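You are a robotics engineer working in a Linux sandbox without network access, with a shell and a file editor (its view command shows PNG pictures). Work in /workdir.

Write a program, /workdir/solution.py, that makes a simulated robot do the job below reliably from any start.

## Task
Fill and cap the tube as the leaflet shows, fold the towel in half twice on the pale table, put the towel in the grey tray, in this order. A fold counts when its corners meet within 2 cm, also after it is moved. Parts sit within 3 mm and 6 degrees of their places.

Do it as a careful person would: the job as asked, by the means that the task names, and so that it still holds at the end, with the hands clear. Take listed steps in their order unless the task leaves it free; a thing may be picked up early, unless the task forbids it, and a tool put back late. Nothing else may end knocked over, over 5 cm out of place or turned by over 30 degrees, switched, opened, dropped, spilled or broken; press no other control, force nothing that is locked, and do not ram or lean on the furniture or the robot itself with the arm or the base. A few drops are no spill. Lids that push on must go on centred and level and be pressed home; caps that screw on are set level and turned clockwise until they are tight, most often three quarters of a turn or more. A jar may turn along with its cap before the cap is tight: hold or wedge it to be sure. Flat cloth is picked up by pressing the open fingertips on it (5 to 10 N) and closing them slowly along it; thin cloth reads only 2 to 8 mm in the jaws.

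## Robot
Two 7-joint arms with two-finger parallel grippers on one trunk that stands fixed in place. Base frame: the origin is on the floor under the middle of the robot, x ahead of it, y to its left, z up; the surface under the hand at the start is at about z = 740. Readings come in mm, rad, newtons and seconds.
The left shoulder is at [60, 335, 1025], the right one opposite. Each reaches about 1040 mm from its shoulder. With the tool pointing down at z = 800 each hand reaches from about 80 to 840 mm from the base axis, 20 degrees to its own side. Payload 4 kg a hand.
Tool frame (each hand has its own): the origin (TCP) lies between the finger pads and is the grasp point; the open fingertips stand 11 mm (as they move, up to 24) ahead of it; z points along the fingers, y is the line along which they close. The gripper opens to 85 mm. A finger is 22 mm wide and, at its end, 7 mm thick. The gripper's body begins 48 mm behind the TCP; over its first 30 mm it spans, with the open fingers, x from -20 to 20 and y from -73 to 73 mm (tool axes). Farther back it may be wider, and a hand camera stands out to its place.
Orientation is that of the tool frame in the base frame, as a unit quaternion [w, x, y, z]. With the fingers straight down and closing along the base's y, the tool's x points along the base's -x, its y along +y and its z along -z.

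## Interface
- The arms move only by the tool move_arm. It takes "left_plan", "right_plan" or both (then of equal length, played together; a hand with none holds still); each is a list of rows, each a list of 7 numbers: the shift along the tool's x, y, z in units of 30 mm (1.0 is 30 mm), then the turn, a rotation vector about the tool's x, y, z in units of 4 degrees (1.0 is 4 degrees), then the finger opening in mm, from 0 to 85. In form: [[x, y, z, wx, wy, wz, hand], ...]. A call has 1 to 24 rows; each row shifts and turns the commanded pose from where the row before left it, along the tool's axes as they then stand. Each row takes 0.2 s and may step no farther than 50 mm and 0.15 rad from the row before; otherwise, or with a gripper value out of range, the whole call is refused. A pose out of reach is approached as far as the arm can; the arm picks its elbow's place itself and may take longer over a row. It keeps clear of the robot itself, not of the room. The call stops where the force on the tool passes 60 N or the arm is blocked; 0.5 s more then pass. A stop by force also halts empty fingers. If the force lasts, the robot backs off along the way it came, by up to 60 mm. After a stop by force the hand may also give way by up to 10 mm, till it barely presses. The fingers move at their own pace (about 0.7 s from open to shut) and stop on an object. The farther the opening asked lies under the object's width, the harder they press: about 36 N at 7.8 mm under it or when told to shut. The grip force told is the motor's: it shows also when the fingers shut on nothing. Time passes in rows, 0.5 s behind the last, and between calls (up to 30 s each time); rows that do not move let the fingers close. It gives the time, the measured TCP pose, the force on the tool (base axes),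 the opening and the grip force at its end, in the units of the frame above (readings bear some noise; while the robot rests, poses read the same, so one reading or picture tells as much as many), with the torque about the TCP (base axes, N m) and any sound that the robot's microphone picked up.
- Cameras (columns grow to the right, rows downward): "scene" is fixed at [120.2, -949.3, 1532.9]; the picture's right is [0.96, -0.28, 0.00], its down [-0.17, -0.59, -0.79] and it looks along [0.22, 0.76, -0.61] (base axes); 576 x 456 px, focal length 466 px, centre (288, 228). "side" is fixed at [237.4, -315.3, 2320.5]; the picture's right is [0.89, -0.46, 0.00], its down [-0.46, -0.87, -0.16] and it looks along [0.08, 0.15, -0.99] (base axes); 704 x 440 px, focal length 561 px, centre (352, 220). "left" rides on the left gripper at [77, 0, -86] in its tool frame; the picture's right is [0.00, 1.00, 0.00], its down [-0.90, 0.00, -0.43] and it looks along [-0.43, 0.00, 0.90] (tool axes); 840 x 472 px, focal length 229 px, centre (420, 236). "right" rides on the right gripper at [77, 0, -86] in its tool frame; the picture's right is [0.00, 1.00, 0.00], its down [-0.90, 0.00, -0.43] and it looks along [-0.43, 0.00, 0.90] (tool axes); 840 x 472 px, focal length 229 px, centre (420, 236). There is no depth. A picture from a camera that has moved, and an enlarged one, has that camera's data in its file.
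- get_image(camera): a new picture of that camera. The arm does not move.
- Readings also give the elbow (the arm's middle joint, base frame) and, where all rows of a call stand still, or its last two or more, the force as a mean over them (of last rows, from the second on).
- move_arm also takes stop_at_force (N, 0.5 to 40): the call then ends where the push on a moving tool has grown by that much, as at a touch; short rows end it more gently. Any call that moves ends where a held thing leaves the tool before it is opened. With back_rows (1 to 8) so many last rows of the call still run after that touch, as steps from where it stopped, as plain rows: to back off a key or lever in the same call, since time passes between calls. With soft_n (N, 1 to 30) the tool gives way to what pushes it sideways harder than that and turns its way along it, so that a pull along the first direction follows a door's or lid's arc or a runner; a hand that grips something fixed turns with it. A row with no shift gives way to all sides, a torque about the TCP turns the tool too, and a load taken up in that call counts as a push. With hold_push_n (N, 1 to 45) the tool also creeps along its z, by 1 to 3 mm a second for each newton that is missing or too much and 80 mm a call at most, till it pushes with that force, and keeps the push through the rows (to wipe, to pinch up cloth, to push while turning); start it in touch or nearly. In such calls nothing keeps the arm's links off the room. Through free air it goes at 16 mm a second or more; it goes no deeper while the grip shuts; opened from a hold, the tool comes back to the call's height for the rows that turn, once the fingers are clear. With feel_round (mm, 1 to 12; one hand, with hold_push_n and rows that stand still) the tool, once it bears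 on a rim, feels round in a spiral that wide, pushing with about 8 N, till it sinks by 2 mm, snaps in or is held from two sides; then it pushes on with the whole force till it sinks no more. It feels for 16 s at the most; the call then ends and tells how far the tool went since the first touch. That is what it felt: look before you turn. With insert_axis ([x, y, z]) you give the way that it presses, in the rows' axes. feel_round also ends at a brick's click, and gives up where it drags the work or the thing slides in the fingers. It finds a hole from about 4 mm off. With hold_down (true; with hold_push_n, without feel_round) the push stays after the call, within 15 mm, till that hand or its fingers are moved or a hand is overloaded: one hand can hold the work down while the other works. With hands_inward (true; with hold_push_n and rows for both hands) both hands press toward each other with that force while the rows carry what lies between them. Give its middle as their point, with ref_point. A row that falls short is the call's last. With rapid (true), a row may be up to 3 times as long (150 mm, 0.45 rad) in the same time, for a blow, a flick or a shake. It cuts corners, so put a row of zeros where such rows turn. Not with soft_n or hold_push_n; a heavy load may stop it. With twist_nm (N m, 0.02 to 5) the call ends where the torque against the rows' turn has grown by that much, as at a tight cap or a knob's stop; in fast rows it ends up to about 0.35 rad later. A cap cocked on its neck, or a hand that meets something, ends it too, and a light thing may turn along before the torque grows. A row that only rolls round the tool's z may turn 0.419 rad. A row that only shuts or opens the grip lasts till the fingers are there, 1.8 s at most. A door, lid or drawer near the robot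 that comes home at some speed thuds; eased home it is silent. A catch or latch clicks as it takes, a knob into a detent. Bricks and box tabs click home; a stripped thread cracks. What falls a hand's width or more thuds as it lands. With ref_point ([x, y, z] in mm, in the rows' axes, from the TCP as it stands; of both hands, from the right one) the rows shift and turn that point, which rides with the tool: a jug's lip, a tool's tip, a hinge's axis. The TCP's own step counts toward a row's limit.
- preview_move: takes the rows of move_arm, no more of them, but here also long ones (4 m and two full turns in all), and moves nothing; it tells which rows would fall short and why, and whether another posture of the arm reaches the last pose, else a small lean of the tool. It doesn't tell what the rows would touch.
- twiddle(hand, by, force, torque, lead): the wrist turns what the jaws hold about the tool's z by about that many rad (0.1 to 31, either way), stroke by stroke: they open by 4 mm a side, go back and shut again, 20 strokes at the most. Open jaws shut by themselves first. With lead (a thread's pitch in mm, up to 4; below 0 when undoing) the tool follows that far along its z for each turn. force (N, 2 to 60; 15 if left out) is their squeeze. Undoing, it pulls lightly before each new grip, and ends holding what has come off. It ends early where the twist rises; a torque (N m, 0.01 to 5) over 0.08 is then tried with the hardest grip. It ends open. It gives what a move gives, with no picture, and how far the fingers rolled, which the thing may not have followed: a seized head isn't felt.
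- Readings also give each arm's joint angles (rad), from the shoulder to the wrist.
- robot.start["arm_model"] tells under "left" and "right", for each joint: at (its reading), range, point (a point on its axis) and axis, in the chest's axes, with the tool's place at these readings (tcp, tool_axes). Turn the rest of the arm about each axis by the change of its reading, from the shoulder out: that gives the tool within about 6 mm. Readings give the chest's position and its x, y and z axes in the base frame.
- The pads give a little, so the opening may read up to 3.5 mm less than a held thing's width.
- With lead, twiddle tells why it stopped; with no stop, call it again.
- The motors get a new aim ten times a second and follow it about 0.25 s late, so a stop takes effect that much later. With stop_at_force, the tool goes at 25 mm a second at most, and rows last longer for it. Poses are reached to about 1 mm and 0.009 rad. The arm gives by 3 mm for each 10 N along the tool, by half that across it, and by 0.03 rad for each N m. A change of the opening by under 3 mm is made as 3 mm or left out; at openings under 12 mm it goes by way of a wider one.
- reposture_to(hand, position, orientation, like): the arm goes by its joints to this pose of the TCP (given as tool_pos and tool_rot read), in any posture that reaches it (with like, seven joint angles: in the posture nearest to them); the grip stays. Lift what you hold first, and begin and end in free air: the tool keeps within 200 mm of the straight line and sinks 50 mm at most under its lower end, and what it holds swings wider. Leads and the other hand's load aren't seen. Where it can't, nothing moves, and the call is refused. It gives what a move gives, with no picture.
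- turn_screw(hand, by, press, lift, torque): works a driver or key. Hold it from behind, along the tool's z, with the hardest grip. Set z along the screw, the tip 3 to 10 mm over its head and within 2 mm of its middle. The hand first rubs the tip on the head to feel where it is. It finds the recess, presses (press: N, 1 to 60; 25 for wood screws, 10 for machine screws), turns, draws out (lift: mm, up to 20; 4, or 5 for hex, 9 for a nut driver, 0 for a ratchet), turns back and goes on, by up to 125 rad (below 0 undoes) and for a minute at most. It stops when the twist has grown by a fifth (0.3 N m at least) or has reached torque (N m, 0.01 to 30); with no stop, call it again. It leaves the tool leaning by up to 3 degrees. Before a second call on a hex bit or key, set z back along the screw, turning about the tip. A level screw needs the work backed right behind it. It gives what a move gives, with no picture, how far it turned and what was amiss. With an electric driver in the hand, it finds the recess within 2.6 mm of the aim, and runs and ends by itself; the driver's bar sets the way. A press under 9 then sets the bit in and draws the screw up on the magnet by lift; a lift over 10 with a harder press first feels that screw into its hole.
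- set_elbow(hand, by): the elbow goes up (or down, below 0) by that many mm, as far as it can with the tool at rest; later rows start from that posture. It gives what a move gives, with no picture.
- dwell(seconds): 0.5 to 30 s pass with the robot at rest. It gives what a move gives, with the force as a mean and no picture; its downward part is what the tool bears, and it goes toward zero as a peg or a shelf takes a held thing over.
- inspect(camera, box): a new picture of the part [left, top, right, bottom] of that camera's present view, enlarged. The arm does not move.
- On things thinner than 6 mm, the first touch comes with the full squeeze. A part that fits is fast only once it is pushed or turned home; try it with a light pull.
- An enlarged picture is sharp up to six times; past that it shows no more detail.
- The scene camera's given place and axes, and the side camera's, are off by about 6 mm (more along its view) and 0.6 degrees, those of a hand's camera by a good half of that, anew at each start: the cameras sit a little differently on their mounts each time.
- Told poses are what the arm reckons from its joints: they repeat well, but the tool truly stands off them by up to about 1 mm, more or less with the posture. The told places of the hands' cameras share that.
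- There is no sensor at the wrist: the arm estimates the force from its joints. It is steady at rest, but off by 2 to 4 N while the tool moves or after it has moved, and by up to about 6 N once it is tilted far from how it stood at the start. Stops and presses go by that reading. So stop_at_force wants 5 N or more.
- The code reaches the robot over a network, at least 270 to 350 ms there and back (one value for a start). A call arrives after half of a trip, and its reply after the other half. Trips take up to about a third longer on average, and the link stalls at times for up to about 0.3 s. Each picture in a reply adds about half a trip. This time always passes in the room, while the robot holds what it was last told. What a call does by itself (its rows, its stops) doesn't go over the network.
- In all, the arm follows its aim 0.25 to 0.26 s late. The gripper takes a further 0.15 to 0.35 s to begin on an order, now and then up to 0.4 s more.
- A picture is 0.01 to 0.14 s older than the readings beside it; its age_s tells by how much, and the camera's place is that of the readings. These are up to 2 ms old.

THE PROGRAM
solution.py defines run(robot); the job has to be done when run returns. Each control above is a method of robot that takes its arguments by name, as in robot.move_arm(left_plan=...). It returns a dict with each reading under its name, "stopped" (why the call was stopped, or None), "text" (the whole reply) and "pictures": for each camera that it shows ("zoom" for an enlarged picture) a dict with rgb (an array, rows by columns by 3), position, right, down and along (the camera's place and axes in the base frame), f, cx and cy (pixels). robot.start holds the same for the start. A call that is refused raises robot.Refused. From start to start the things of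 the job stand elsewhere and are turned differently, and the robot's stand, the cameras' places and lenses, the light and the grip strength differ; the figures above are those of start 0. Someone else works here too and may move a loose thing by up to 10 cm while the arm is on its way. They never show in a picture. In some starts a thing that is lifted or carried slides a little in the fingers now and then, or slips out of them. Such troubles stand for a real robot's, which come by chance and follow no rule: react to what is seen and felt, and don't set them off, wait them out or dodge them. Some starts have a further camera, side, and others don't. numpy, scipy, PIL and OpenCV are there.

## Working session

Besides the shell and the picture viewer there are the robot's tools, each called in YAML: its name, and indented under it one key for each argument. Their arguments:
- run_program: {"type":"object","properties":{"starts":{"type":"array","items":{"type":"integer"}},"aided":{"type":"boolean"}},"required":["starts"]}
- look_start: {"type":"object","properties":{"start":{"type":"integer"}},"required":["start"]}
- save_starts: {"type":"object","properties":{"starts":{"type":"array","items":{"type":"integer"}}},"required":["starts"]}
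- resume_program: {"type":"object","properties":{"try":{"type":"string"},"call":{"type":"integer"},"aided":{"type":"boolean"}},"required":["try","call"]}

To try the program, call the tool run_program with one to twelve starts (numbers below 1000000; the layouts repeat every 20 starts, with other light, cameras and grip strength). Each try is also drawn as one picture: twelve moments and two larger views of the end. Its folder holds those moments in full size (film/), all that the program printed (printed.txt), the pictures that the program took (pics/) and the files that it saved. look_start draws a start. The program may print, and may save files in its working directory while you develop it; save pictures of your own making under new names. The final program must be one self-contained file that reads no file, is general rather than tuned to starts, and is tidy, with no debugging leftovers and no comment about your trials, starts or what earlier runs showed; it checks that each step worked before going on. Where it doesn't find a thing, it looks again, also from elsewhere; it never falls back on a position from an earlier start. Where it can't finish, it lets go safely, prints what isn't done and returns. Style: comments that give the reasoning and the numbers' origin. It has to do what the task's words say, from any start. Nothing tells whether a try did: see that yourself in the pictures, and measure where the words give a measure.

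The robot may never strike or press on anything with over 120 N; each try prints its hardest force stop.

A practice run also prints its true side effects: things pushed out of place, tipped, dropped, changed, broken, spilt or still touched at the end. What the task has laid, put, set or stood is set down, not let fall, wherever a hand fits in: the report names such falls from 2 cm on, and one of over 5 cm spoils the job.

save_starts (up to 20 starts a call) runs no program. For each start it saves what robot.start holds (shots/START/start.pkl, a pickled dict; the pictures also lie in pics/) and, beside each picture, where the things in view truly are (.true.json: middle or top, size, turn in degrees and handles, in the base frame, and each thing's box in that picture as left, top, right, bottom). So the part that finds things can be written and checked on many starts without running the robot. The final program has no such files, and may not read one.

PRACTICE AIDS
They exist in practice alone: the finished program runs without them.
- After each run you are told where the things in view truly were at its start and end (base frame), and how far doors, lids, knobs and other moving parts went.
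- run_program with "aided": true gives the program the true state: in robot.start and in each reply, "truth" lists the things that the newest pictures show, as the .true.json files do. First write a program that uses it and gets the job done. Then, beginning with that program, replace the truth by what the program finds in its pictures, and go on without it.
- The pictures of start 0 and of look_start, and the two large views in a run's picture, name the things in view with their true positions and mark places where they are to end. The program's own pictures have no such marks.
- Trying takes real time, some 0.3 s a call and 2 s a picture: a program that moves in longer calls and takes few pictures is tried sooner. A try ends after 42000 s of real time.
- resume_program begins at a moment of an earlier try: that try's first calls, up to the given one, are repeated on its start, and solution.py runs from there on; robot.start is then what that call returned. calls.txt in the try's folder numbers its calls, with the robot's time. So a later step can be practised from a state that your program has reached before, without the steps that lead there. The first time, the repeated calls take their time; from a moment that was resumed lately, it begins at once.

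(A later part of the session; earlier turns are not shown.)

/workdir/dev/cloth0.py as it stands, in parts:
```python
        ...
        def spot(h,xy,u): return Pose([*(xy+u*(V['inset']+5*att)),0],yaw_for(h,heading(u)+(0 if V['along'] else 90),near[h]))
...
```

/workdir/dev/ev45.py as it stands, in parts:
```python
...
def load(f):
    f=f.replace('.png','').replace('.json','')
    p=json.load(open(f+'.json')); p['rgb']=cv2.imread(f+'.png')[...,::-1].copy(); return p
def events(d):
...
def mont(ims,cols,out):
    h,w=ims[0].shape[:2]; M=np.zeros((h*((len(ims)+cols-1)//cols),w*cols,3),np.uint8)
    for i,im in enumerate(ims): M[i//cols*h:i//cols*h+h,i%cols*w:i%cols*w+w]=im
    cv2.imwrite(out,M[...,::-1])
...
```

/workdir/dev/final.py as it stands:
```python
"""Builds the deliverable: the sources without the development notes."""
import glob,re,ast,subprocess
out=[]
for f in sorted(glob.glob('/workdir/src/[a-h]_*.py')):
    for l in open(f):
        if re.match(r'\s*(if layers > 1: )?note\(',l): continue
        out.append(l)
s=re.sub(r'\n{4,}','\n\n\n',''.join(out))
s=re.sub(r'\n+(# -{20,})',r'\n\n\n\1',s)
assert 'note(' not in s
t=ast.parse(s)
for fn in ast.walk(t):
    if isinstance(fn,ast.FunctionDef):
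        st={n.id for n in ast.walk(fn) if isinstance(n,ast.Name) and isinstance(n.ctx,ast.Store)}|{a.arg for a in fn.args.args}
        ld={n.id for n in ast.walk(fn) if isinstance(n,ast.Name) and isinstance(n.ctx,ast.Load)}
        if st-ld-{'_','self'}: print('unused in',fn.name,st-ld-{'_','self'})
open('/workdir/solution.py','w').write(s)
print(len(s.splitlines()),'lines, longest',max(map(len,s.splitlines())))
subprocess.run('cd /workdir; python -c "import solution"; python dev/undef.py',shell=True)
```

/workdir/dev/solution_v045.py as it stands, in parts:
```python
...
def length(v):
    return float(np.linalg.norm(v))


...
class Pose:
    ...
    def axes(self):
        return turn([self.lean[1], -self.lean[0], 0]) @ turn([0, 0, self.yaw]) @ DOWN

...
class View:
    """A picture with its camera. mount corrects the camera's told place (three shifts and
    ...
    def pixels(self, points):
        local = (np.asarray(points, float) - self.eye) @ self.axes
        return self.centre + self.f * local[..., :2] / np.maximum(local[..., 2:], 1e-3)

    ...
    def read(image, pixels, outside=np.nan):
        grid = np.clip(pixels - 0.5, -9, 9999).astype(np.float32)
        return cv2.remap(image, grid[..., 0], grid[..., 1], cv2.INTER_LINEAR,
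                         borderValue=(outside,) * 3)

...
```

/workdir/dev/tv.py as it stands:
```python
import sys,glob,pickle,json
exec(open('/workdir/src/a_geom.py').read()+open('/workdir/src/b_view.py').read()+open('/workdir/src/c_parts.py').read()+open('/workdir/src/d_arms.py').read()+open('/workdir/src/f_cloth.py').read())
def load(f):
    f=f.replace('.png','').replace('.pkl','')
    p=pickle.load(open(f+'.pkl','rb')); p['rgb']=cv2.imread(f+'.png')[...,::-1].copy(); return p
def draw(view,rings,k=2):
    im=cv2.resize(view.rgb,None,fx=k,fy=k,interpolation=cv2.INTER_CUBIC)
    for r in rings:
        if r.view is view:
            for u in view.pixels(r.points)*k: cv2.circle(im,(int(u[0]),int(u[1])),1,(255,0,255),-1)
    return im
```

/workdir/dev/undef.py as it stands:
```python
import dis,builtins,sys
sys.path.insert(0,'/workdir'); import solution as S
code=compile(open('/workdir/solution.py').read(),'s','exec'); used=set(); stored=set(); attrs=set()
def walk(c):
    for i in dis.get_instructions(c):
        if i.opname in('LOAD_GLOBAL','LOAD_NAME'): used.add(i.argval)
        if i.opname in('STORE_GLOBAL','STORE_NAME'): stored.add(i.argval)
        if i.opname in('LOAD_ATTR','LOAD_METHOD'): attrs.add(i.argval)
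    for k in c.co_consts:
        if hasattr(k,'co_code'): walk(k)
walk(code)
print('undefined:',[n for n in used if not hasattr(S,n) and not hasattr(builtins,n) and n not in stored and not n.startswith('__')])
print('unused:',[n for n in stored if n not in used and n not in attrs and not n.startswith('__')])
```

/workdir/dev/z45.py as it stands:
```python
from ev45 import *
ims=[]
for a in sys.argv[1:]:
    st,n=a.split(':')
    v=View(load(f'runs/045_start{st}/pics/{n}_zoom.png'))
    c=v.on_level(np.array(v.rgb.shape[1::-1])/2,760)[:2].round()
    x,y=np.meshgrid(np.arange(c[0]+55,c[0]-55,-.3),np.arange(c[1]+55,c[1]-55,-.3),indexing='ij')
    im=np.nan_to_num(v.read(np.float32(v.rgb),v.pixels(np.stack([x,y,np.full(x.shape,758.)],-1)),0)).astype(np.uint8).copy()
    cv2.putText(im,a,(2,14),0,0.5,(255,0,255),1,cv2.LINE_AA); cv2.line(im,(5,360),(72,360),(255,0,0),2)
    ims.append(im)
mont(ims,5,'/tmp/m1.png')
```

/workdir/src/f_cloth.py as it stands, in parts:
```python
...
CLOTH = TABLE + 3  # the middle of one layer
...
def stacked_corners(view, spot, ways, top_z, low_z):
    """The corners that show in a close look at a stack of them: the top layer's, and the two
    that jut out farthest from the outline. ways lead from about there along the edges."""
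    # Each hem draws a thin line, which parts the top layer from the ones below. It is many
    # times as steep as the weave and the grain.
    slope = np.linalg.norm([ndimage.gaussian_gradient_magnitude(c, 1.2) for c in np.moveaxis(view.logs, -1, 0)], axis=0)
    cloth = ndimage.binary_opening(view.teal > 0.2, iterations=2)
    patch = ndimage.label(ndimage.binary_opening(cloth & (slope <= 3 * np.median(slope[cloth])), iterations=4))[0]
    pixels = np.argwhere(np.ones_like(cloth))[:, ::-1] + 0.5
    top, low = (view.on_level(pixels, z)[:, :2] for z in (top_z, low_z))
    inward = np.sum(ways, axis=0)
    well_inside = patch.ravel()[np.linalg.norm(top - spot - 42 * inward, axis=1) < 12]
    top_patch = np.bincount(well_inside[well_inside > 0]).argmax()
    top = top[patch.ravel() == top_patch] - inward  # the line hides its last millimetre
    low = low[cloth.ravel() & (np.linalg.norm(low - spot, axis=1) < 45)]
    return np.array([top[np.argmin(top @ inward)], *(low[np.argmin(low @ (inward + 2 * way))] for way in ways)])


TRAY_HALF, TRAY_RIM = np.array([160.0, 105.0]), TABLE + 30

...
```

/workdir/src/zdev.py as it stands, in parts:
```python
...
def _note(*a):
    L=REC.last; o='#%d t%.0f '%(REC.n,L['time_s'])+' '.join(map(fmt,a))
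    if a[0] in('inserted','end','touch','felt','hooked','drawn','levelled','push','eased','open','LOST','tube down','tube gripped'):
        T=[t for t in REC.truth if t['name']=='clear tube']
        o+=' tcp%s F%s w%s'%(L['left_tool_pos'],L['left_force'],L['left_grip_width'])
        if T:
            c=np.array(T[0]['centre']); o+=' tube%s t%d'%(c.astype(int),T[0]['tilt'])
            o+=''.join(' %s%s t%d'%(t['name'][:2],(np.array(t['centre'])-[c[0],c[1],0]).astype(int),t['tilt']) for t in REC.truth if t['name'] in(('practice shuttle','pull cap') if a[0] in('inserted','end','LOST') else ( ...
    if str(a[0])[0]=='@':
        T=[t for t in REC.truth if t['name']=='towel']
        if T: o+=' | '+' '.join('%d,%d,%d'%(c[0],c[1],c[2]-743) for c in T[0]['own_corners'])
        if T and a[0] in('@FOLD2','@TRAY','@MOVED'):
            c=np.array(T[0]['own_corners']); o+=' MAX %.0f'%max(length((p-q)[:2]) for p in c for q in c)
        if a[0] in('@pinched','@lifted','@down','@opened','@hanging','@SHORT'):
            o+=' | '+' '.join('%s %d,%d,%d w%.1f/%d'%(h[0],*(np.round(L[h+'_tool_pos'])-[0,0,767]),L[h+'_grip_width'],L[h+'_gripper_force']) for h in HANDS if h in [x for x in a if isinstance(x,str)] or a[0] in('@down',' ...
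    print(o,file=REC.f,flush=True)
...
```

resume_program:
  try: "045_start308"
  call: 1

```text
start 308: the program ran to its end; ended at 91 s after 32 calls; force stops 0; side effects: none; picture: runs/047_start308/film.png
truly, at the start (base frame, mm): clear tube middle [563.0, 223.0, 837.0], turned -89.0 degrees; practice shuttle middle [357.0, 321.0, 790.0], turned 91.0 degrees; practice shuttle middle [457.0, 323.0, 790.0], turned 91.0 degrees; practice shuttle middle [556.0, 364.0, 790.0], turned 9.0 degrees; practice shuttle middle [464.0, 182.0, 790.0], turned 164.0 degrees; pull cap middle [355.0, 219.0, 761.0], turned 91.0 degrees; towel middle [429.0, -22.0, 761.0], its own corners [[334.0, -24.0, 743.0], [400.0, 33.0, 744.0], [399.0, 66.0, 747.0], [550.0, -137.0, 758.0]], 27% lying open; pale table top [665.0, -75.0, 740.0], turned -90.0 degrees; grey tray top [424.0, -439.0, 744.0], turned 94.0 degrees; shuttle board middle [458.0, 271.0, 746.0], turned -89.0 degrees; tube leaflet middle [774.0, -102.0, 873.0], turned -103.0 degrees
truly, at the end (base frame, mm): clear tube middle [563.0, 223.0, 837.0], turned -89.0 degrees; practice shuttle middle [357.0, 321.0, 790.0], turned 91.0 degrees; practice shuttle middle [457.0, 323.0, 790.0], turned 91.0 degrees; practice shuttle middle [556.0, 364.0, 790.0], turned 9.0 degrees; practice shuttle middle [464.0, 182.0, 790.0], turned 164.0 degrees; pull cap middle [355.0, 219.0, 761.0], turned 91.0 degrees; towel middle [429.0, -22.0, 761.0], its own corners [[334.0, -24.0, 743.0], [400.0, 33.0, 744.0], [399.0, 66.0, 747.0], [550.0, -137.0, 758.0]], 27% lying open; pale table top [665.0, -75.0, 740.0], turned -90.0 degrees; grey tray top [424.0, -439.0, 744.0], turned 94.0 degrees; grey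 tray middle [424.0, -439.0, 755.0], turned -86.0 degrees; shuttle board middle [458.0, 271.0, 746.0], turned -89.0 degrees; tube leaflet middle [774.0, -102.0, 873.0], turned -103.0 degrees
start 2.5 {'left': 0.0, 'right': 0.0} [0.405, 0.387, 0.67, 1.363, -0.237, 1.471, -2.89] [211.9, 272.1, 1412.9] [516.4, 344.1, 1070.8] None
unwound 19.5 {'left': 30.0, 'right': 0.0} [-0.049, 0.354, -0.021, 1.34, 0.007, 1.449, 2.644] [205.8, 341.9, 1419.0] [516.7, 344.0, 1070.8] None
surveyed 34.7 {'left': 189.86997185355148, 'right': -9.984162332183276} [0.613, 0.386, 0.494, 1.571, -0.192, 1.239, -0.257] [195.0, 243.1, 1414.1] [488.1, 210.3, 999.2] None
towel surveyed 63.7 {'left': 90.08098342045852, 'right': -90.08098342045852} [0.133, 0.077, 0.087, 1.7, -0.009, 1.367, 1.527] [94.0, 330.9, 1443.9] [400.3, 310.6, 1070.4] None
over 69.6 {'left': 180.0, 'right': -90.08098342045852} [0.672, 0.431, -0.124, 2.012, 0.086, 0.709, -0.845] [199.9, 225.1, 1406.9] [329.3, 70.6, 858.4] None
turned 73.1 {'left': 90.0, 'right': -90.08098342045852} [0.363, 0.485, -0.546, 2.005, 0.368, 0.745, 0.438] [243.1, 266.9, 1398.2] [330.2, 69.3, 859.8] None
parked 90.5 {'left': 30.268950044110593, 'right': -270.0809834204585} [0.29, 0.07, 0.255, 1.712, -0.019, 1.36, 2.581] [92.1, 325.8, 1443.7] [399.6, 310.2, 1069.5] None
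```

```bash
cd /workdir; cp /tmp/sol_final.py solution.py
for d in runs/045_start*; do echo $d $(python - <<E
import sys; sys.path.insert(0,'dev')
from ev45 import *
print([os.path.basename(e['f'])[:3] for e in events('$d') if e['kind']=='Z'])
E
); cat $d/printed.txt | cut -c1-110; done
```

```text
runs/045_start300 ['333', '372', '394']
Folded once, the corners 12 mm apart.
Folded twice, the corners 18 mm apart.
The tube is filled and capped. The towel lies folded in the tray, its corners within 17 mm.
runs/045_start301 []
The tube is filled and capped. Not done: folding the towel and laying it in the tray (the tray was not found).
runs/045_start303 ['291', '329', '352']
Folded once, the corners 17 mm apart.
Folded twice, the corners 13 mm apart.
The tube is filled and capped. The towel lies folded in the tray, its corners within 12 mm.
runs/045_start304 ['296', '334', '356']
Folded once, the corners 16 mm apart.
Folded twice, the corners 12 mm apart.
The tube is filled and capped. The towel lies folded in the tray, its corners within 18 mm.
runs/045_start306 ['286', '327', '407', '448', '523', '561', '657', '697', '719']
Folded once, the corners 11 mm apart.
Folding the towel anew: the corners lie 21 mm apart.
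Folded once, the corners 19 mm apart.
Folding the towel anew: the corners lie 28 mm apart.
Folded once, the corners 14 mm apart.
Folding the towel anew: the corners lie 33 mm apart.
Folded once, the corners 12 mm apart.
Folded twice, the corners 16 mm apart.
The tube is filled and capped. The towel lies folded in the tray, its corners within 16 mm.
runs/045_start308 []
Not done: filling and capping the tube (the left hand was stopped on its way). The towel comes after that and 
runs/045_start309 ['346', '384', '406']
Folded once, the corners 15 mm apart.
Folded twice, the corners 9 mm apart.
The tube is filled and capped. The towel lies folded in the tray, its corners within 3 mm.
runs/045_start312 ['316', '360', '383', '863', '903', '924']
Folded once, the corners 18 mm apart.
Folded twice, the corners 17 mm apart.
Folding the towel anew: the corners lie 19 mm apart.
Folded once, the corners 19 mm apart.
Folded twice, the corners 13 mm apart.
The tube is filled and capped. The towel lies folded in the tray, its corners within 16 mm.
runs/045_start313 ['366', '403', '426', '720', '755', '776']
Folded once, the corners 11 mm apart.
Folded twice, the corners 19 mm apart.
Folding the towel anew: the corners lie 22 mm apart.
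Folded once, the corners 1 mm apart.
Folded twice, the corners 17 mm apart.
The tube is filled and capped. The towel lies folded in the tray, its corners within 18 mm.
runs/045_start315 ['522', '614']
Spreading the towel anew: a pose was out of reach.
Folded once, the corners 20 mm apart.
Folding the towel anew: stopped in row 12 (left hand): the arm was blocked (upper arm on something outside); t
Folding the towel anew: the corners lie 20 mm apart.
The tube is filled and capped. Not done: folding the towel and laying it in the tray (the time ran out).
runs/045_start316 ['713', '750', '771']
Folding the towel anew: the lower hem did not land flat.
Folded once, the corners 19 mm apart.
Folded twice, the corners 14 mm apart.
The tube is filled and capped. The towel lies folded in the tray, its corners within 15 mm.
runs/045_start318 ['613', '652', '674']
Folded once, the corners 16 mm apart.
Folded twice, the corners 18 mm apart.
The tube is filled and capped. The towel lies folded in the tray, its corners within 17 mm.
```

```bash
cd /workdir; ls runs/045_start304 runs/045_start304/film | head -30; cat dev/cc.py | head -60; ls runs/044_start134 | head -5; ls runs/044_start134/*z.png
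```

```text
runs/045_start304:
calls.txt
film
film.png
pics
printed.txt
solution.py

runs/045_start304/film:
00_0s.png
01_27s.png
02_56s.png
03_80s.png
04_105s.png
05_132s.png
06_175s.png
07_219s.png
08_276s.png
09_343s.png
10_456s.png
11_537s.png
exec(open('/workdir/dev/tv.py').read())
ims=[]
for f,spot,lab in [('017_start2/046',(297,-213),'T'),('017_start2/046',(500,-191),'F'),('017_start4/047',(484,-172),'T'),('017_start4/047',(309,-124),'F'),('017_start0/035',(291,-186),'T'),('017_start0/035',(455,-160),'F'),
   ('032_start25/093',(288,-246),'F'),('032_start25/094',(562,-218),'F'),('032_start31/413',(341,-234),'T'),('032_start31/414',(575,-227),'F'),('032_start35/281',(306,-281),'T'),('032_start35/282',(582,-277),'T'),
   ('032_start25/050',(415,104),'F'),('032_start35/071',(464,-292),'F'),('032_start35/071',(391,57),'T'),('032_start35/094',(447,-327),'F'),('032_start39/071',(477,-201),'F'),('032_start35/253',(460,-314),'T')]:
    v=View(load(glob.glob('/workdir/runs/'+f+'_*.pkl')[0])); s=np.array(spot)
    im=v.plan(v.rgb,745,s-100,s+100,0)[::-1,::-1].copy(); im=cv2.resize(im,None,fx=1.3,fy=1.3,interpolation=cv2.INTER_CUBIC)
    cv2.putText(im,lab+' '+f[-10:],(2,11),0,0.4,(255,0,0),1); ims.append(im)
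cv2.imwrite('/tmp/a.png',np.vstack([np.hstack(ims[i:i+6]) for i in range(0,len(ims),6)])[...,::-1])
002_left.pkl
002_left.png
004_left.pkl
004_left.png
006_left.pkl
runs/044_start134/011_leftz.png
runs/044_start134/014_leftz.png
runs/044_start134/027_leftz.png
runs/044_start134/104_rightz.png
runs/044_start134/139_rightz.png
runs/044_start134/160_rightz.png
```

```bash
cd /workdir/dev; cd ..; python dev/z45.py 300:394 303:352 304:334 304:356 306:719 309:406 312:924 313:776 316:771 318:674
```

```text
(no output)
```

View /tmp/m1.png

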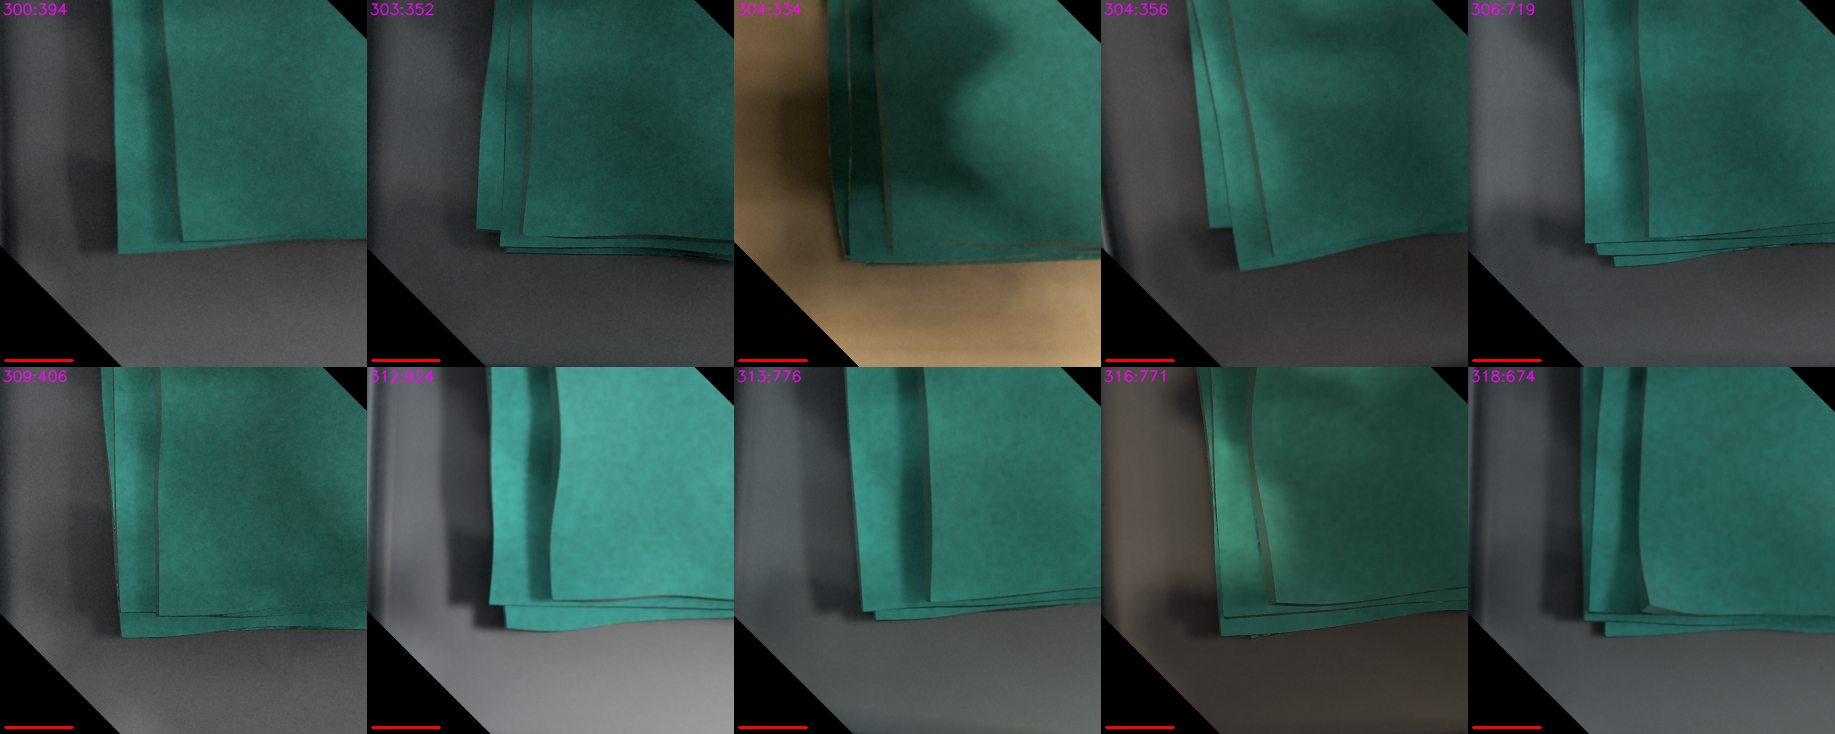

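```bash
cd /workdir; cp src/f_cloth.py dev/f_cloth_v045.py; python - <<'E'
p='src/f_cloth.py'; s=open(p).read()
old=s[s.index("    patch = ndimage.label(ndimage.binary_opening(cloth & (slope"):s.index("TRAY_HALF, TRAY_RIM =")]
new='''    smooth = ndimage.binary_opening(cloth & (slope <= 3 * np.median(slope[cloth])), iterations=4)
    cells = np.mgrid[-30:55:0.25, -30:55:0.25].transpose(1, 2, 0)  # along the two ways
    smooth, cloth = (view.read(np.float32(mask), view.pixels(np.insert(spot + cells @ ways, 2, z, axis=-1)), 0) > 0.5
                     for mask, z in ((smooth, top_z), (cloth, low_z)))

    def top_layer(within):
        patch = ndimage.label(smooth & within)[0]
        return patch == np.bincount(patch[(patch > 0) & (np.linalg.norm(cells - 42, axis=-1) < 12)]).argmax()

    # Where one hem is faint, the top layer's patch leaks round the end of the other. So from 26 mm
    # inside toward the corner it may widen by no more than hems slant, which is 1 in 4.
    top = top_layer(True)
    for a, b in ((0, 1), (1, 0)):
        edge = cells[top_layer(cells[..., a] > 26) & (cells[..., a] < 30)][:, b].min(initial=55)
        top &= cells[..., b] > edge - (28 - cells[..., a]) / 4
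    top, low = cells[top] - 1, cells[cloth & (np.linalg.norm(cells, axis=-1) < 45)]  # the line hides a millimetre
    return spot + np.array([points[np.argmin(points @ way)] for points, way in ((top, (1, 1)), (low, (3, 1)), (low, (1, 3)))]) @ ways


'''
s=s.replace(old,new); open(p,'w').write(s)
E
python dev/final.py; cat > /tmp/sc.py <<'E'
import sys; sys.path.insert(0,'/workdir/dev')
from ev45 import *
import solution_v045 as OLD, solution as NEW
cases=[]
for f in sorted(glob.glob('runs/04[34]_start*/*_rightz.pkl')):
    p=pickle.load(open(f,'rb')); p['rgb']=cv2.imread(f[:-4]+'.png')[...,::-1].copy()
    T=[t for t in p['truth'] if t['name']=='towel']
    cases.append((f[5:8]+':'+f.split('start')[1][:-11],p,np.array(T[0]['own_corners'],float) if T else None))
for d in sorted(glob.glob('runs/045_start*')):
    for e in events(d):
        if e['kind']=='Z': cases.append((d[-3:]+':'+os.path.basename(e['f'])[:3],load(e['f']),None))
ims=[]
for name,p,T in cases:
    v=View(p); eye=v.eye[:2]; fold1=v.axes[:,0]@[1,0,0]>0.8 or abs(v.axes[1,0])<0.3
    ways=np.array([[1.,0],[0,1. if fold1 else -1]]); spot=eye+25*ways.sum(0)
    low=CLOTH+(4 if spot[1]<-300 and not fold1 else 0); st=6 if fold1 else 21
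    out=[]
    for M in(OLD,NEW):
        try: c=M.stacked_corners(M.View(p),spot,tuple(ways),low+st,low+st/4)
        except ValueError: c=np.array([spot,spot+30,spot])
        out.append(c)
    g=[max(length(a-b) for a in c for b in c) for c in out]
    tr=''
    if T is not None:
        n=T[np.linalg.norm(T[:,:2]-spot,axis=1)<70][:,:2]
        if len(n): tr='%.0f'%max(length(a-b) for a in n for b in n)
    flag=abs(g[0]-g[1])>1.5
    print(name,'F1' if fold1 else 'F2','%.1f %.1f'%tuple(g),'true',tr,'*' if flag else '')
    if flag or len(sys.argv)>1:
        c=spot+10*ways.sum(0)
        x,y=np.meshgrid(np.arange(c[0]+42,c[0]-42,-.3)[:280],np.arange(c[1]+42,c[1]-42,-.3)[:280],indexing='ij')
        im=np.nan_to_num(v.read(np.float32(v.rgb),v.pixels(np.stack([x,y,np.full(x.shape,low+st)],-1)),0)).astype(np.uint8).copy()
        for cc,col,r in zip(out,((255,0,0),(255,255,0)),(6,3)):
            q=(c+42-cc[0])/.3; cv2.circle(im,(int(q[1]),int(q[0])),r,col,1)
        cv2.putText(im,name+' %.0f %.0f t%s'%(*g,tr),(2,14),0,0.45,(255,0,255),1,cv2.LINE_AA); ims.append(im)
mont(ims,6,'/tmp/m1.png')
E
python /tmp/sc.py | column -c 200
```

```text
undefined: []
unused: ['clear', 'green']
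unused in rings {'arc'}
1970 lines, longest 133bash: column: command not found
Exception ignored on flushing sys.stdout:
BrokenPipeError: [Errno 32] Broken pipe
```

View /tmp/m1.png

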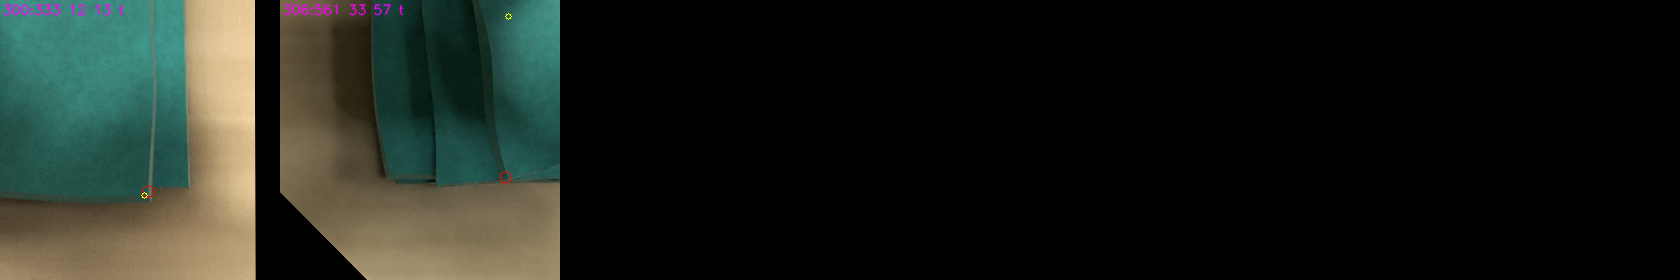

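```bash
cd /workdir; python - <<'E'
p='src/f_cloth.py'; s=open(p).read()
old=s[s.index("\n    def top_layer(within)"):s.index("    top, low = cells[top] - 1")]
new='''    # Where one hem is faint, the top layer's patch would leak round the end of the other. So it
    # is grown toward the corner along each hem, and may widen by no more than hems slant (1 in 3).
    top = smooth.copy()
    for rows, result in ((smooth, top), (smooth.T, top.T)):
        patch = ndimage.label(rows[-SEED:])[0]
        grown = patch == np.bincount(patch[:, -SEED:][patch[:, -SEED:] > 0]).argmax()
        result[-SEED:] &= grown
        row = grown[0]
        for i in range(len(rows) - SEED - 1, -1, -1):
            row = ndimage.binary_dilation(row) & rows[i] if i % 3 == 0 else row & rows[i]
            result[i] &= row
'''.replace('SEED','100')
s=s.replace(old,new); open(p,'w').write(s)
E
python dev/final.py; python /tmp/sc.py | paste - - - -
```

```text
undefined: []
unused: ['green', 'clear']
unused in rings {'arc'}
1970 lines, longest 133
043:100/262 F1 13.9 15.3 true 12 	043:100/291 F2 24.1 24.1 true 21 	043:102/244 F1 17.6 18.3 true 16 	043:102/273 F2 18.6 18.5 true 19 
043:102/294 F2 19.9 19.5 true 20 	043:102/414 F1 12.1 12.8 true 12 	043:104/235 F1 12.0 12.5 true 11 	043:104/266 F2 18.9 18.8 true 18 
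043:106/237 F1 18.8 20.1 true 17 	043:106/269 F2 19.0 19.1 true 18 	043:106/293 F2 17.1 16.8 true 17 	043:108/393 F1 17.0 17.0 true 15 
043:108/428 F2 16.1 16.1 true 16 	043:108/452 F2 17.2 16.8 true 17 	043:109/252 F1 7.8 13.5 true 7 *	043:109/326 F1 8.3 13.7 true 7 *
043:109/360 F2 26.4 26.8 true 23 	043:114/256 F1 16.5 24.0 true 15 *	043:114/286 F2 17.7 17.6 true 17 	043:114/307 F2 16.9 16.8 true 17 
043:114/430 F1 15.0 15.3 true 14 	043:115/269 F1 14.5 15.4 true 12 	043:115/298 F2 12.4 12.7 true 15 	043:115/319 F2 11.5 11.6 true 15 
043:115/466 F1 24.9 25.2 true 23 	043:116/362 F1 15.8 16.5 true 14 	043:116/398 F2 18.7 18.6 true 18 	043:116/422 F2 18.0 18.0 true 18 
043:117/287 F1 10.5 15.8 true 9 *	043:117/322 F2 19.9 25.5 true 18 *	043:117/409 F1 17.1 18.3 true 17 	043:117/444 F2 20.9 20.9 true 19 
043:118/228 F1 10.3 11.3 true 11 	043:118/257 F2 15.1 15.0 true 15 	043:118/278 F2 14.9 14.9 true 17 	043:118/374 F1 19.2 19.7 true 20 
043:119/219 F1 14.2 14.8 true 14 	043:119/249 F2 17.3 17.3 true 16 	043:119/270 F2 18.8 18.8 true 18 	043:119/376 F1 16.3 17.2 true 17 
043:119/457 F1 14.0 14.0 true 13 	044:121/148 F1 12.0 12.9 true 12 	044:121/188 F2 19.1 18.9 true 19 	044:122/097 F1 15.2 16.3 true 14 
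044:122/132 F2 13.1 13.1 true 13 	044:122/153 F2 11.2 11.3 true 10 	044:123/142 F1 9.2 10.1 true 10 	044:123/178 F2 14.7 14.6 true 25 
044:125/088 F1 13.8 14.3 true 12 	044:125/122 F2 8.2 11.0 true 10 *	044:125/143 F2 13.6 13.7 true 11 	044:127/117 F1 11.8 12.4 true 11 
044:130/102 F1 12.8 13.5 true 11 	044:130/138 F2 19.9 20.0 true 21 	044:131/087 F1 8.8 10.8 true 9 *	044:131/121 F2 16.5 16.7 true 16 
044:131/142 F2 14.2 14.0 true 15 	044:134/104 F1 12.2 20.5 true 11 *	044:134/139 F2 18.5 18.5 true 20 	044:134/160 F2 20.9 20.8 true 20 
044:137/089 F1 6.9 8.1 true 7 	044:137/124 F2 21.5 21.5 true 22 	044:139/086 F1 14.0 14.5 true 13 	044:139/120 F2 14.9 14.8 true 14 
044:139/141 F2 17.7 17.5 true 17 	300:333 F1 11.5 13.1 true  *	300:372 F2 17.8 17.8 true  	300:394 F2 16.5 16.5 true  
303:291 F1 17.3 18.3 true  	303:329 F2 11.9 12.5 true  	303:352 F2 12.3 13.9 true  *	304:296 F1 16.1 16.5 true  
304:334 F2 12.4 12.0 true  	304:356 F2 18.0 21.9 true  *	306:286 F1 11.3 11.7 true  	306:327 F2 21.4 21.5 true  
306:407 F1 18.8 19.5 true  	306:448 F2 28.6 28.5 true  	306:523 F1 14.3 15.2 true  	306:561 F2 33.3 32.7 true  
306:657 F1 11.8 12.6 true  	306:697 F2 16.3 16.5 true  	306:719 F2 16.6 16.3 true  	309:346 F1 13.6 14.9 true  
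309:384 F2 9.0 9.2 true  	309:406 F2 3.2 9.3 true  *	312:316 F1 17.6 18.3 true  	312:360 F2 17.3 17.3 true  
312:383 F2 19.2 19.3 true  	312:863 F1 18.4 19.2 true  	312:903 F2 12.5 12.3 true  	312:924 F2 15.7 16.0 true  
313:366 F1 10.1 10.7 true  	313:403 F2 19.0 32.0 true  *	313:426 F2 21.8 22.3 true  	313:720 F1 1.1 6.4 true  *
313:755 F2 17.4 17.6 true  	313:776 F2 17.5 17.5 true  	315:522 F1 19.7 19.7 true  	315:614 F1 20.1 19.7 true  
316:713 F1 19.1 19.1 true  	316:750 F2 14.3 14.1 true  	316:771 F2 15.1 14.9 true  	318:613 F1 15.5 16.3 true  
318:652 F2 18.1 18.1 true  	318:674 F2 16.4 16.6 true  		
```

View /tmp/m1.png

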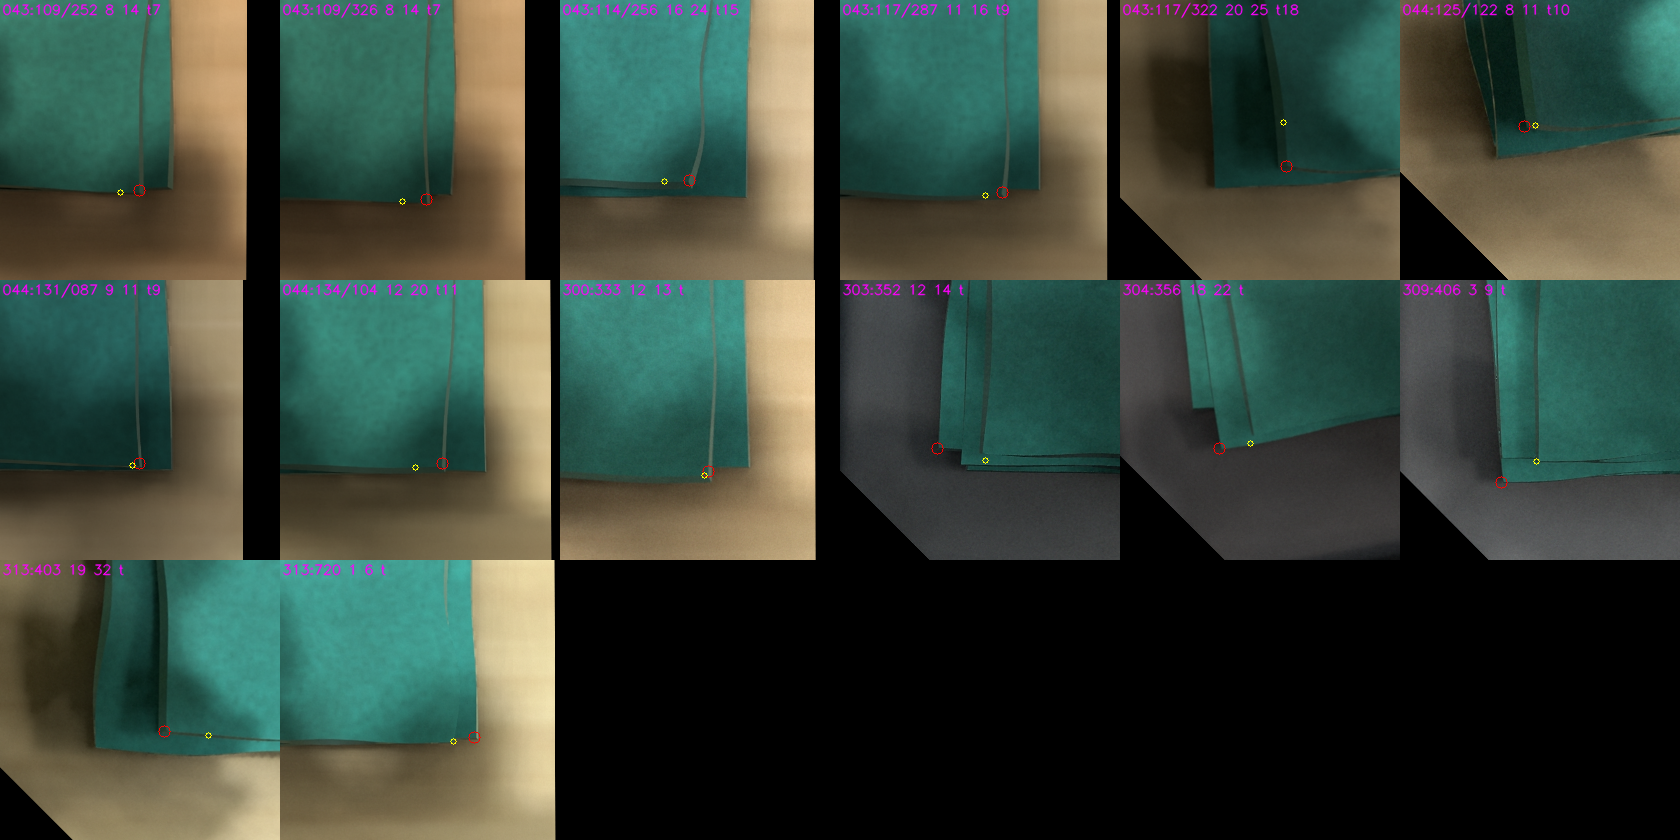

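```bash
cd /workdir; python - <<'E'
p='src/f_cloth.py'; s=open(p).read()
old=s[s.index("    # Where one hem is faint"):s.index("TRAY_HALF, TRAY_RIM =")]
new='''
    def inmost(mask):  # the patch that fills the last 25 by 25 mm
        patch = ndimage.label(mask)[0]
        return patch == np.bincount(patch[-100:, -100:][mask[-100:, -100:]]).argmax()

    # Where one hem is faint, the top layer's patch leaks round the end of the other and back along
    # its outside. Then it is grown anew toward the corner, widening by no more than hems slant.
    top = inmost(smooth)
    for rows in (top, top.T):
        grown = inmost(rows[-130:])
        if np.sum(rows[-130:] & ~grown) > 200:
            rows[-130:] = grown
            for i in range(len(rows) - 131, -1, -1):
                rows[i] &= ndimage.binary_dilation(rows[i + 1]) if i % 3 == 0 else rows[i + 1]
    top, low = cells[top] - 1, cells[cloth & (np.linalg.norm(cells, axis=-1) < 45)]  # the line hides a millimetre
    outmost = [top[np.argmin(top @ (1, 1))], low[np.argmin(low @ (3, 1))], low[np.argmin(low @ (1, 3))]]
    return spot + np.array(outmost) @ ways


'''
s=s.replace(old,new); open(p,'w').write(s)
E
python dev/final.py; python /tmp/sc.py | paste - - - -
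```

```text
undefined: []
unused: ['clear', 'green']
unused in rings {'arc'}
1974 lines, longest 125
043:100/262 F1 13.9 14.0 true 12 	043:100/291 F2 24.1 24.1 true 21 	043:102/244 F1 17.6 18.3 true 16 	043:102/273 F2 18.6 18.5 true 19 
043:102/294 F2 19.9 19.5 true 20 	043:102/414 F1 12.1 12.8 true 12 	043:104/235 F1 12.0 12.5 true 11 	043:104/266 F2 18.9 18.8 true 18 
043:106/237 F1 18.8 18.5 true 17 	043:106/269 F2 19.0 19.1 true 18 	043:106/293 F2 17.1 16.8 true 17 	043:108/393 F1 17.0 17.0 true 15 
043:108/428 F2 16.1 16.1 true 16 	043:108/452 F2 17.2 16.8 true 17 	043:109/252 F1 7.8 8.5 true 7 	043:109/326 F1 8.3 8.2 true 7 
043:109/360 F2 26.4 26.8 true 23 	043:114/256 F1 16.5 17.1 true 15 	043:114/286 F2 17.7 17.6 true 17 	043:114/307 F2 16.9 16.8 true 17 
043:114/430 F1 15.0 15.3 true 14 	043:115/269 F1 14.5 15.4 true 12 	043:115/298 F2 12.4 12.4 true 15 	043:115/319 F2 11.5 11.6 true 15 
043:115/466 F1 24.9 25.2 true 23 	043:116/362 F1 15.8 16.5 true 14 	043:116/398 F2 18.7 18.6 true 18 	043:116/422 F2 18.0 18.0 true 18 
043:117/287 F1 10.5 11.4 true 9 	043:117/322 F2 19.9 19.7 true 18 	043:117/409 F1 17.1 17.3 true 17 	043:117/444 F2 20.9 20.9 true 19 
043:118/228 F1 10.3 11.3 true 11 	043:118/257 F2 15.1 15.0 true 15 	043:118/278 F2 14.9 14.9 true 17 	043:118/374 F1 19.2 19.7 true 20 
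043:119/219 F1 14.2 14.8 true 14 	043:119/249 F2 17.3 17.3 true 16 	043:119/270 F2 18.8 18.8 true 18 	043:119/376 F1 16.3 17.2 true 17 
043:119/457 F1 14.0 14.0 true 13 	044:121/148 F1 12.0 12.9 true 12 	044:121/188 F2 19.1 18.9 true 19 	044:122/097 F1 15.2 16.3 true 14 
044:122/132 F2 13.1 13.1 true 13 	044:122/153 F2 11.2 11.3 true 10 	044:123/142 F1 9.2 10.1 true 10 	044:123/178 F2 14.7 14.6 true 25 
044:125/088 F1 13.8 14.6 true 12 	044:125/122 F2 8.2 11.0 true 10 *	044:125/143 F2 13.6 13.7 true 11 	044:127/117 F1 11.8 12.4 true 11 
044:130/102 F1 12.8 13.5 true 11 	044:130/138 F2 19.9 20.0 true 21 	044:131/087 F1 8.8 9.5 true 9 	044:131/121 F2 16.5 16.7 true 16 
044:131/142 F2 14.2 14.0 true 15 	044:134/104 F1 12.2 13.0 true 11 	044:134/139 F2 18.5 18.5 true 20 	044:134/160 F2 20.9 20.8 true 20 
044:137/089 F1 6.9 8.1 true 7 	044:137/124 F2 21.5 21.5 true 22 	044:139/086 F1 14.0 14.5 true 13 	044:139/120 F2 14.9 14.8 true 14 
044:139/141 F2 17.7 17.5 true 17 	300:333 F1 11.5 13.1 true  *	300:372 F2 17.8 17.8 true  	300:394 F2 16.5 16.5 true  
303:291 F1 17.3 18.3 true  	303:329 F2 11.9 12.5 true  	303:352 F2 12.3 14.3 true  *	304:296 F1 16.1 16.9 true  
304:334 F2 12.4 12.2 true  	304:356 F2 18.0 22.1 true  *	306:286 F1 11.3 11.7 true  	306:327 F2 21.4 21.5 true  
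306:407 F1 18.8 19.5 true  	306:448 F2 28.6 28.5 true  	306:523 F1 14.3 15.2 true  	306:561 F2 33.3 32.7 true  
306:657 F1 11.8 12.6 true  	306:697 F2 16.3 16.5 true  	306:719 F2 16.6 16.3 true  	309:346 F1 13.6 14.1 true  
309:384 F2 9.0 9.2 true  	309:406 F2 3.2 3.1 true  	312:316 F1 17.6 18.3 true  	312:360 F2 17.3 17.3 true  
312:383 F2 19.2 19.3 true  	312:863 F1 18.4 19.2 true  	312:903 F2 12.5 12.3 true  	312:924 F2 15.7 16.0 true  
313:366 F1 10.1 11.0 true  	313:403 F2 19.0 19.4 true  	313:426 F2 21.8 22.3 true  	313:720 F1 1.1 1.0 true  
313:755 F2 17.4 17.7 true  	313:776 F2 17.5 17.5 true  	315:522 F1 19.7 19.7 true  	315:614 F1 20.1 19.7 true  
316:713 F1 19.1 19.1 true  	316:750 F2 14.3 14.2 true  	316:771 F2 15.1 14.9 true  	318:613 F1 15.5 16.3 true  
318:652 F2 18.1 18.1 true  	318:674 F2 16.4 16.6 true  		
```

View /tmp/m1.png

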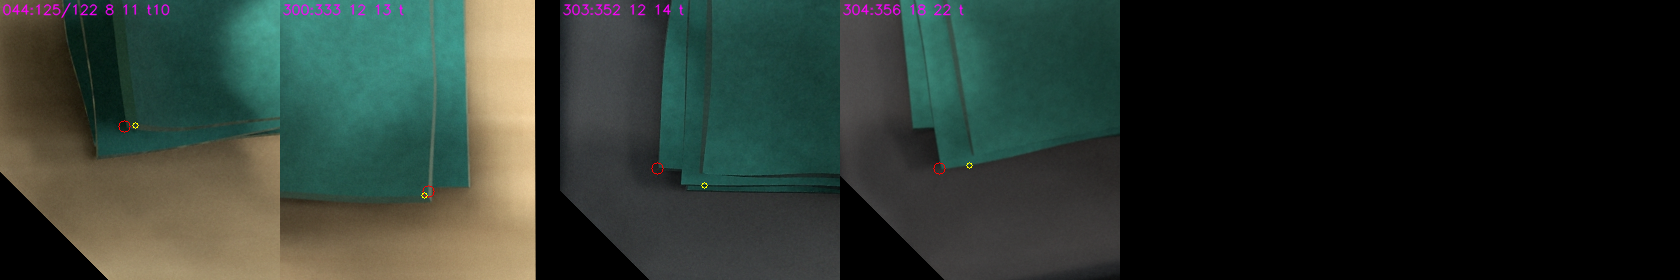

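```bash
cd /workdir; python - <<'E'
p='src/f_cloth.py'; s=open(p).read()
old=s[s.index("    # Where one hem is faint"):s.index("    top, low = cells[top] - 1")]
new='''    # Where one hem is faint, the top layer's patch leaks round the end of the other. That shows when
    # it is grown anew from 22 mm inside toward the corner, widening by no more than hems slant.
    top = inmost(smooth)
    for rows in (top, top.T):
        grown = np.vstack([rows[:-130], inmost(rows[-130:])])
        for i in range(len(rows) - 131, -1, -1):
            grown[i] &= ndimage.binary_dilation(grown[i + 1]) if i % 3 == 0 else grown[i + 1]
        if np.sum(rows.any(axis=0) & ~grown.any(axis=0)) > 12:  # 3 mm; grain in a shadow makes less
            rows[:] = grown
'''
s=s.replace(old,new); open(p,'w').write(s)
E
python dev/final.py; python /tmp/sc.py | grep '\*'
```

```text
undefined: []
unused: ['green', 'clear']
unused in rings {'arc'}
1974 lines, longest 125
044:125/122 F2 8.2 11.0 true 10 *
300:333 F1 11.5 13.1 true  *
303:352 F2 12.3 14.3 true  *
304:356 F2 18.0 22.1 true  *
309:406 F2 3.2 9.3 true  *
```

View /tmp/m1.png

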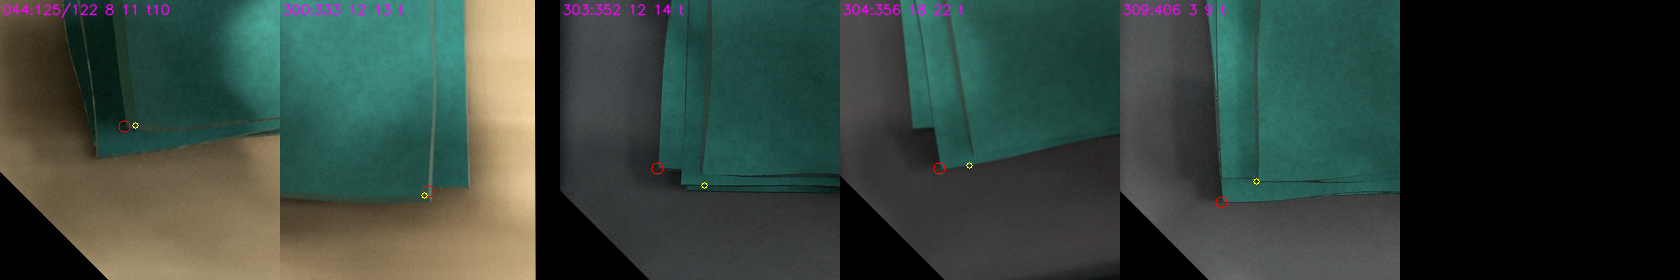

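```bash
cd /workdir; cat dev/tl45.py dev/ev45b.py; python dev/tl45.py 045 | cut -c1-900
```

```text
import sys,glob,json,re,os
import numpy as np
for d in sorted(glob.glob(f'runs/{sys.argv[1]}_start*')):
    calls=[l.split() for l in open(d+'/calls.txt')]
    pics=sorted(glob.glob(d+'/pics/*.json'),key=lambda f:int(os.path.basename(f).split('_')[0]))
    pics=[p for p in pics if not os.path.basename(p).startswith('000')]
    pc=[c for c in calls if c[3] in('get_image','inspect')]
    assert len(pc)==len(pics),(d,len(pc),len(pics))
    ev=[];it=iter(pics);started=False
    for c in calls:
        if c[3] in('get_image','inspect'):
            f=next(it);j=json.load(open(f));b=os.path.basename(f)[:-5]
            if 'right' in b: started=started or ev.append(f'TUBE {float(c[1]):.0f}') or True
            if started and 'zoom' in b: ev.append(f"Z[{b.split('_')[0]} c{c[0]} {float(c[1]):.0f}s]")
            elif started and 'left' in b and j['position'][2]>1100 and j['position'][1]<200 and abs(j['right'][0]+.5)<.1: ev.append('t')
            elif started and 'right' in b and abs(j['position'][2]-1146)<4: ev.append(f"O{float(c[1]):.0f}")
    print(d[-3:],' '.join(ev),calls[-1][1]);print()
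from ev45 import *
import re
ims=[]
for d in sys.argv[2:]:
    ev=events(d)
    main=[i for i,e in enumerate(ev) if e['kind'] in 'TO']
    for a,b in zip(main,main[1:]+[len(ev)]):
        e=ev[a]; s=''.join(x['kind'] for x in ev[a+1:b]).replace('s','')
        s=re.sub('m+',lambda m:str(len(m.group())),s)
        if e['kind']=='T' and 'd1L' in s:
            Ls=[x for x in ev[a+1:b] if x['kind']=='L']
            ok=b<len(ev) and ev[b]['kind']=='O' and s.endswith('L8')
            ims.append(planim(e['f'],f"{d[-3:]} T{e['t']:.0f} {s[:24]}",k=0.42))
            ims.append(planim(Ls[-1]['f'],'OK' if ok else 'no',k=0.42))
print(len(ims))
mont(ims[:48],6,sys.argv[1]+'1.png')
if len(ims)>48: mont(ims[48:96],6,sys.argv[1]+'2.png')
300 TUBE 225 O246 t t t O461 Z[333 c289 548s] O564 O618 Z[372 c325 624s] Z[394 c346 674s] 675.8

301 TUBE 259 273.2

303 TUBE 233 O253 t O352 Z[291 c249 426s] O441 O496 Z[329 c284 501s] Z[352 c305 553s] 555.1

304 TUBE 231 O250 t O343 Z[296 c255 414s] O428 O479 Z[334 c290 484s] Z[356 c311 535s] 536.7

306 TUBE 239 O257 t t O359 Z[286 c246 415s] O431 O496 Z[327 c284 502s] O508 t O589 Z[407 c359 666s] O682 O746 Z[448 c397 751s] O757 t O851 Z[523 c469 911s] O928 O983 Z[561 c505 990s] O996 t O1086 Z[657 c598 1188s] O1204 O1264 Z[697 c637 1270s] Z[719 c658 1320s] 1322.3

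308  8.9

309 TUBE 213 O232 t t t O341 t t t O503 Z[346 c300 578s] O595 O649 Z[384 c336 654s] Z[406 c357 704s] 706.5

312 TUBE 205 O230 t t t O417 Z[316 c273 495s] O510 O573 Z[360 c314 578s] Z[383 c335 630s] O636 O640 t t t O760 O763 t t t t t t O1106 t t t t O1305 O1308 t O1355 t t t t O1545 t t t t O1678 Z[863 c796 1754s] O1769 O1828 Z[903 c835 1833s] Z[924 c856 1882s] 1883.6

313 TUBE 204 O224 t t t t t t O574 Z[366 c318 630s] O645 O698 Z[403 c353 704s] Z[426 c374 756s] O763 O767 t O859 t t t O1036 t t t t t t O1383 Z[720 c656 1459s] O1471 O1524 Z[755 c690 1529s] Z[776 c711 1580s] 1582.0

315 TUBE 213 O231 t t t O330 t t t O481 O484 t t t t t t O837 t t O940 Z[522 c465 993s] O1011 t t O1152 Z[614 c554 1207s] O1225 t t t t t t t O1530 O1533 t t t O1625 t t t t O1760 t O1811 t t t O1972 O1974 t t t t t t O2319 t t t t t t 2634.7

316 TUBE 209 O232 t t t t O421 t t t t t O591 t t t O726 t t t t t O1014 O1119 t O1166 t t t O1336 Z[713 c649 1448s] O1464 O1516 Z[750 c685 1521s] Z[771 c706 1570s] 1572.3

318 TUBE 212 O232 t t t t O384 t t t t t t O724 t t t t t t O1116 t O1202 Z[613 c552 1257s] O1272 O1337 Z[652 c590 1342s] Z[674 c611 1394s] 1396.6
```

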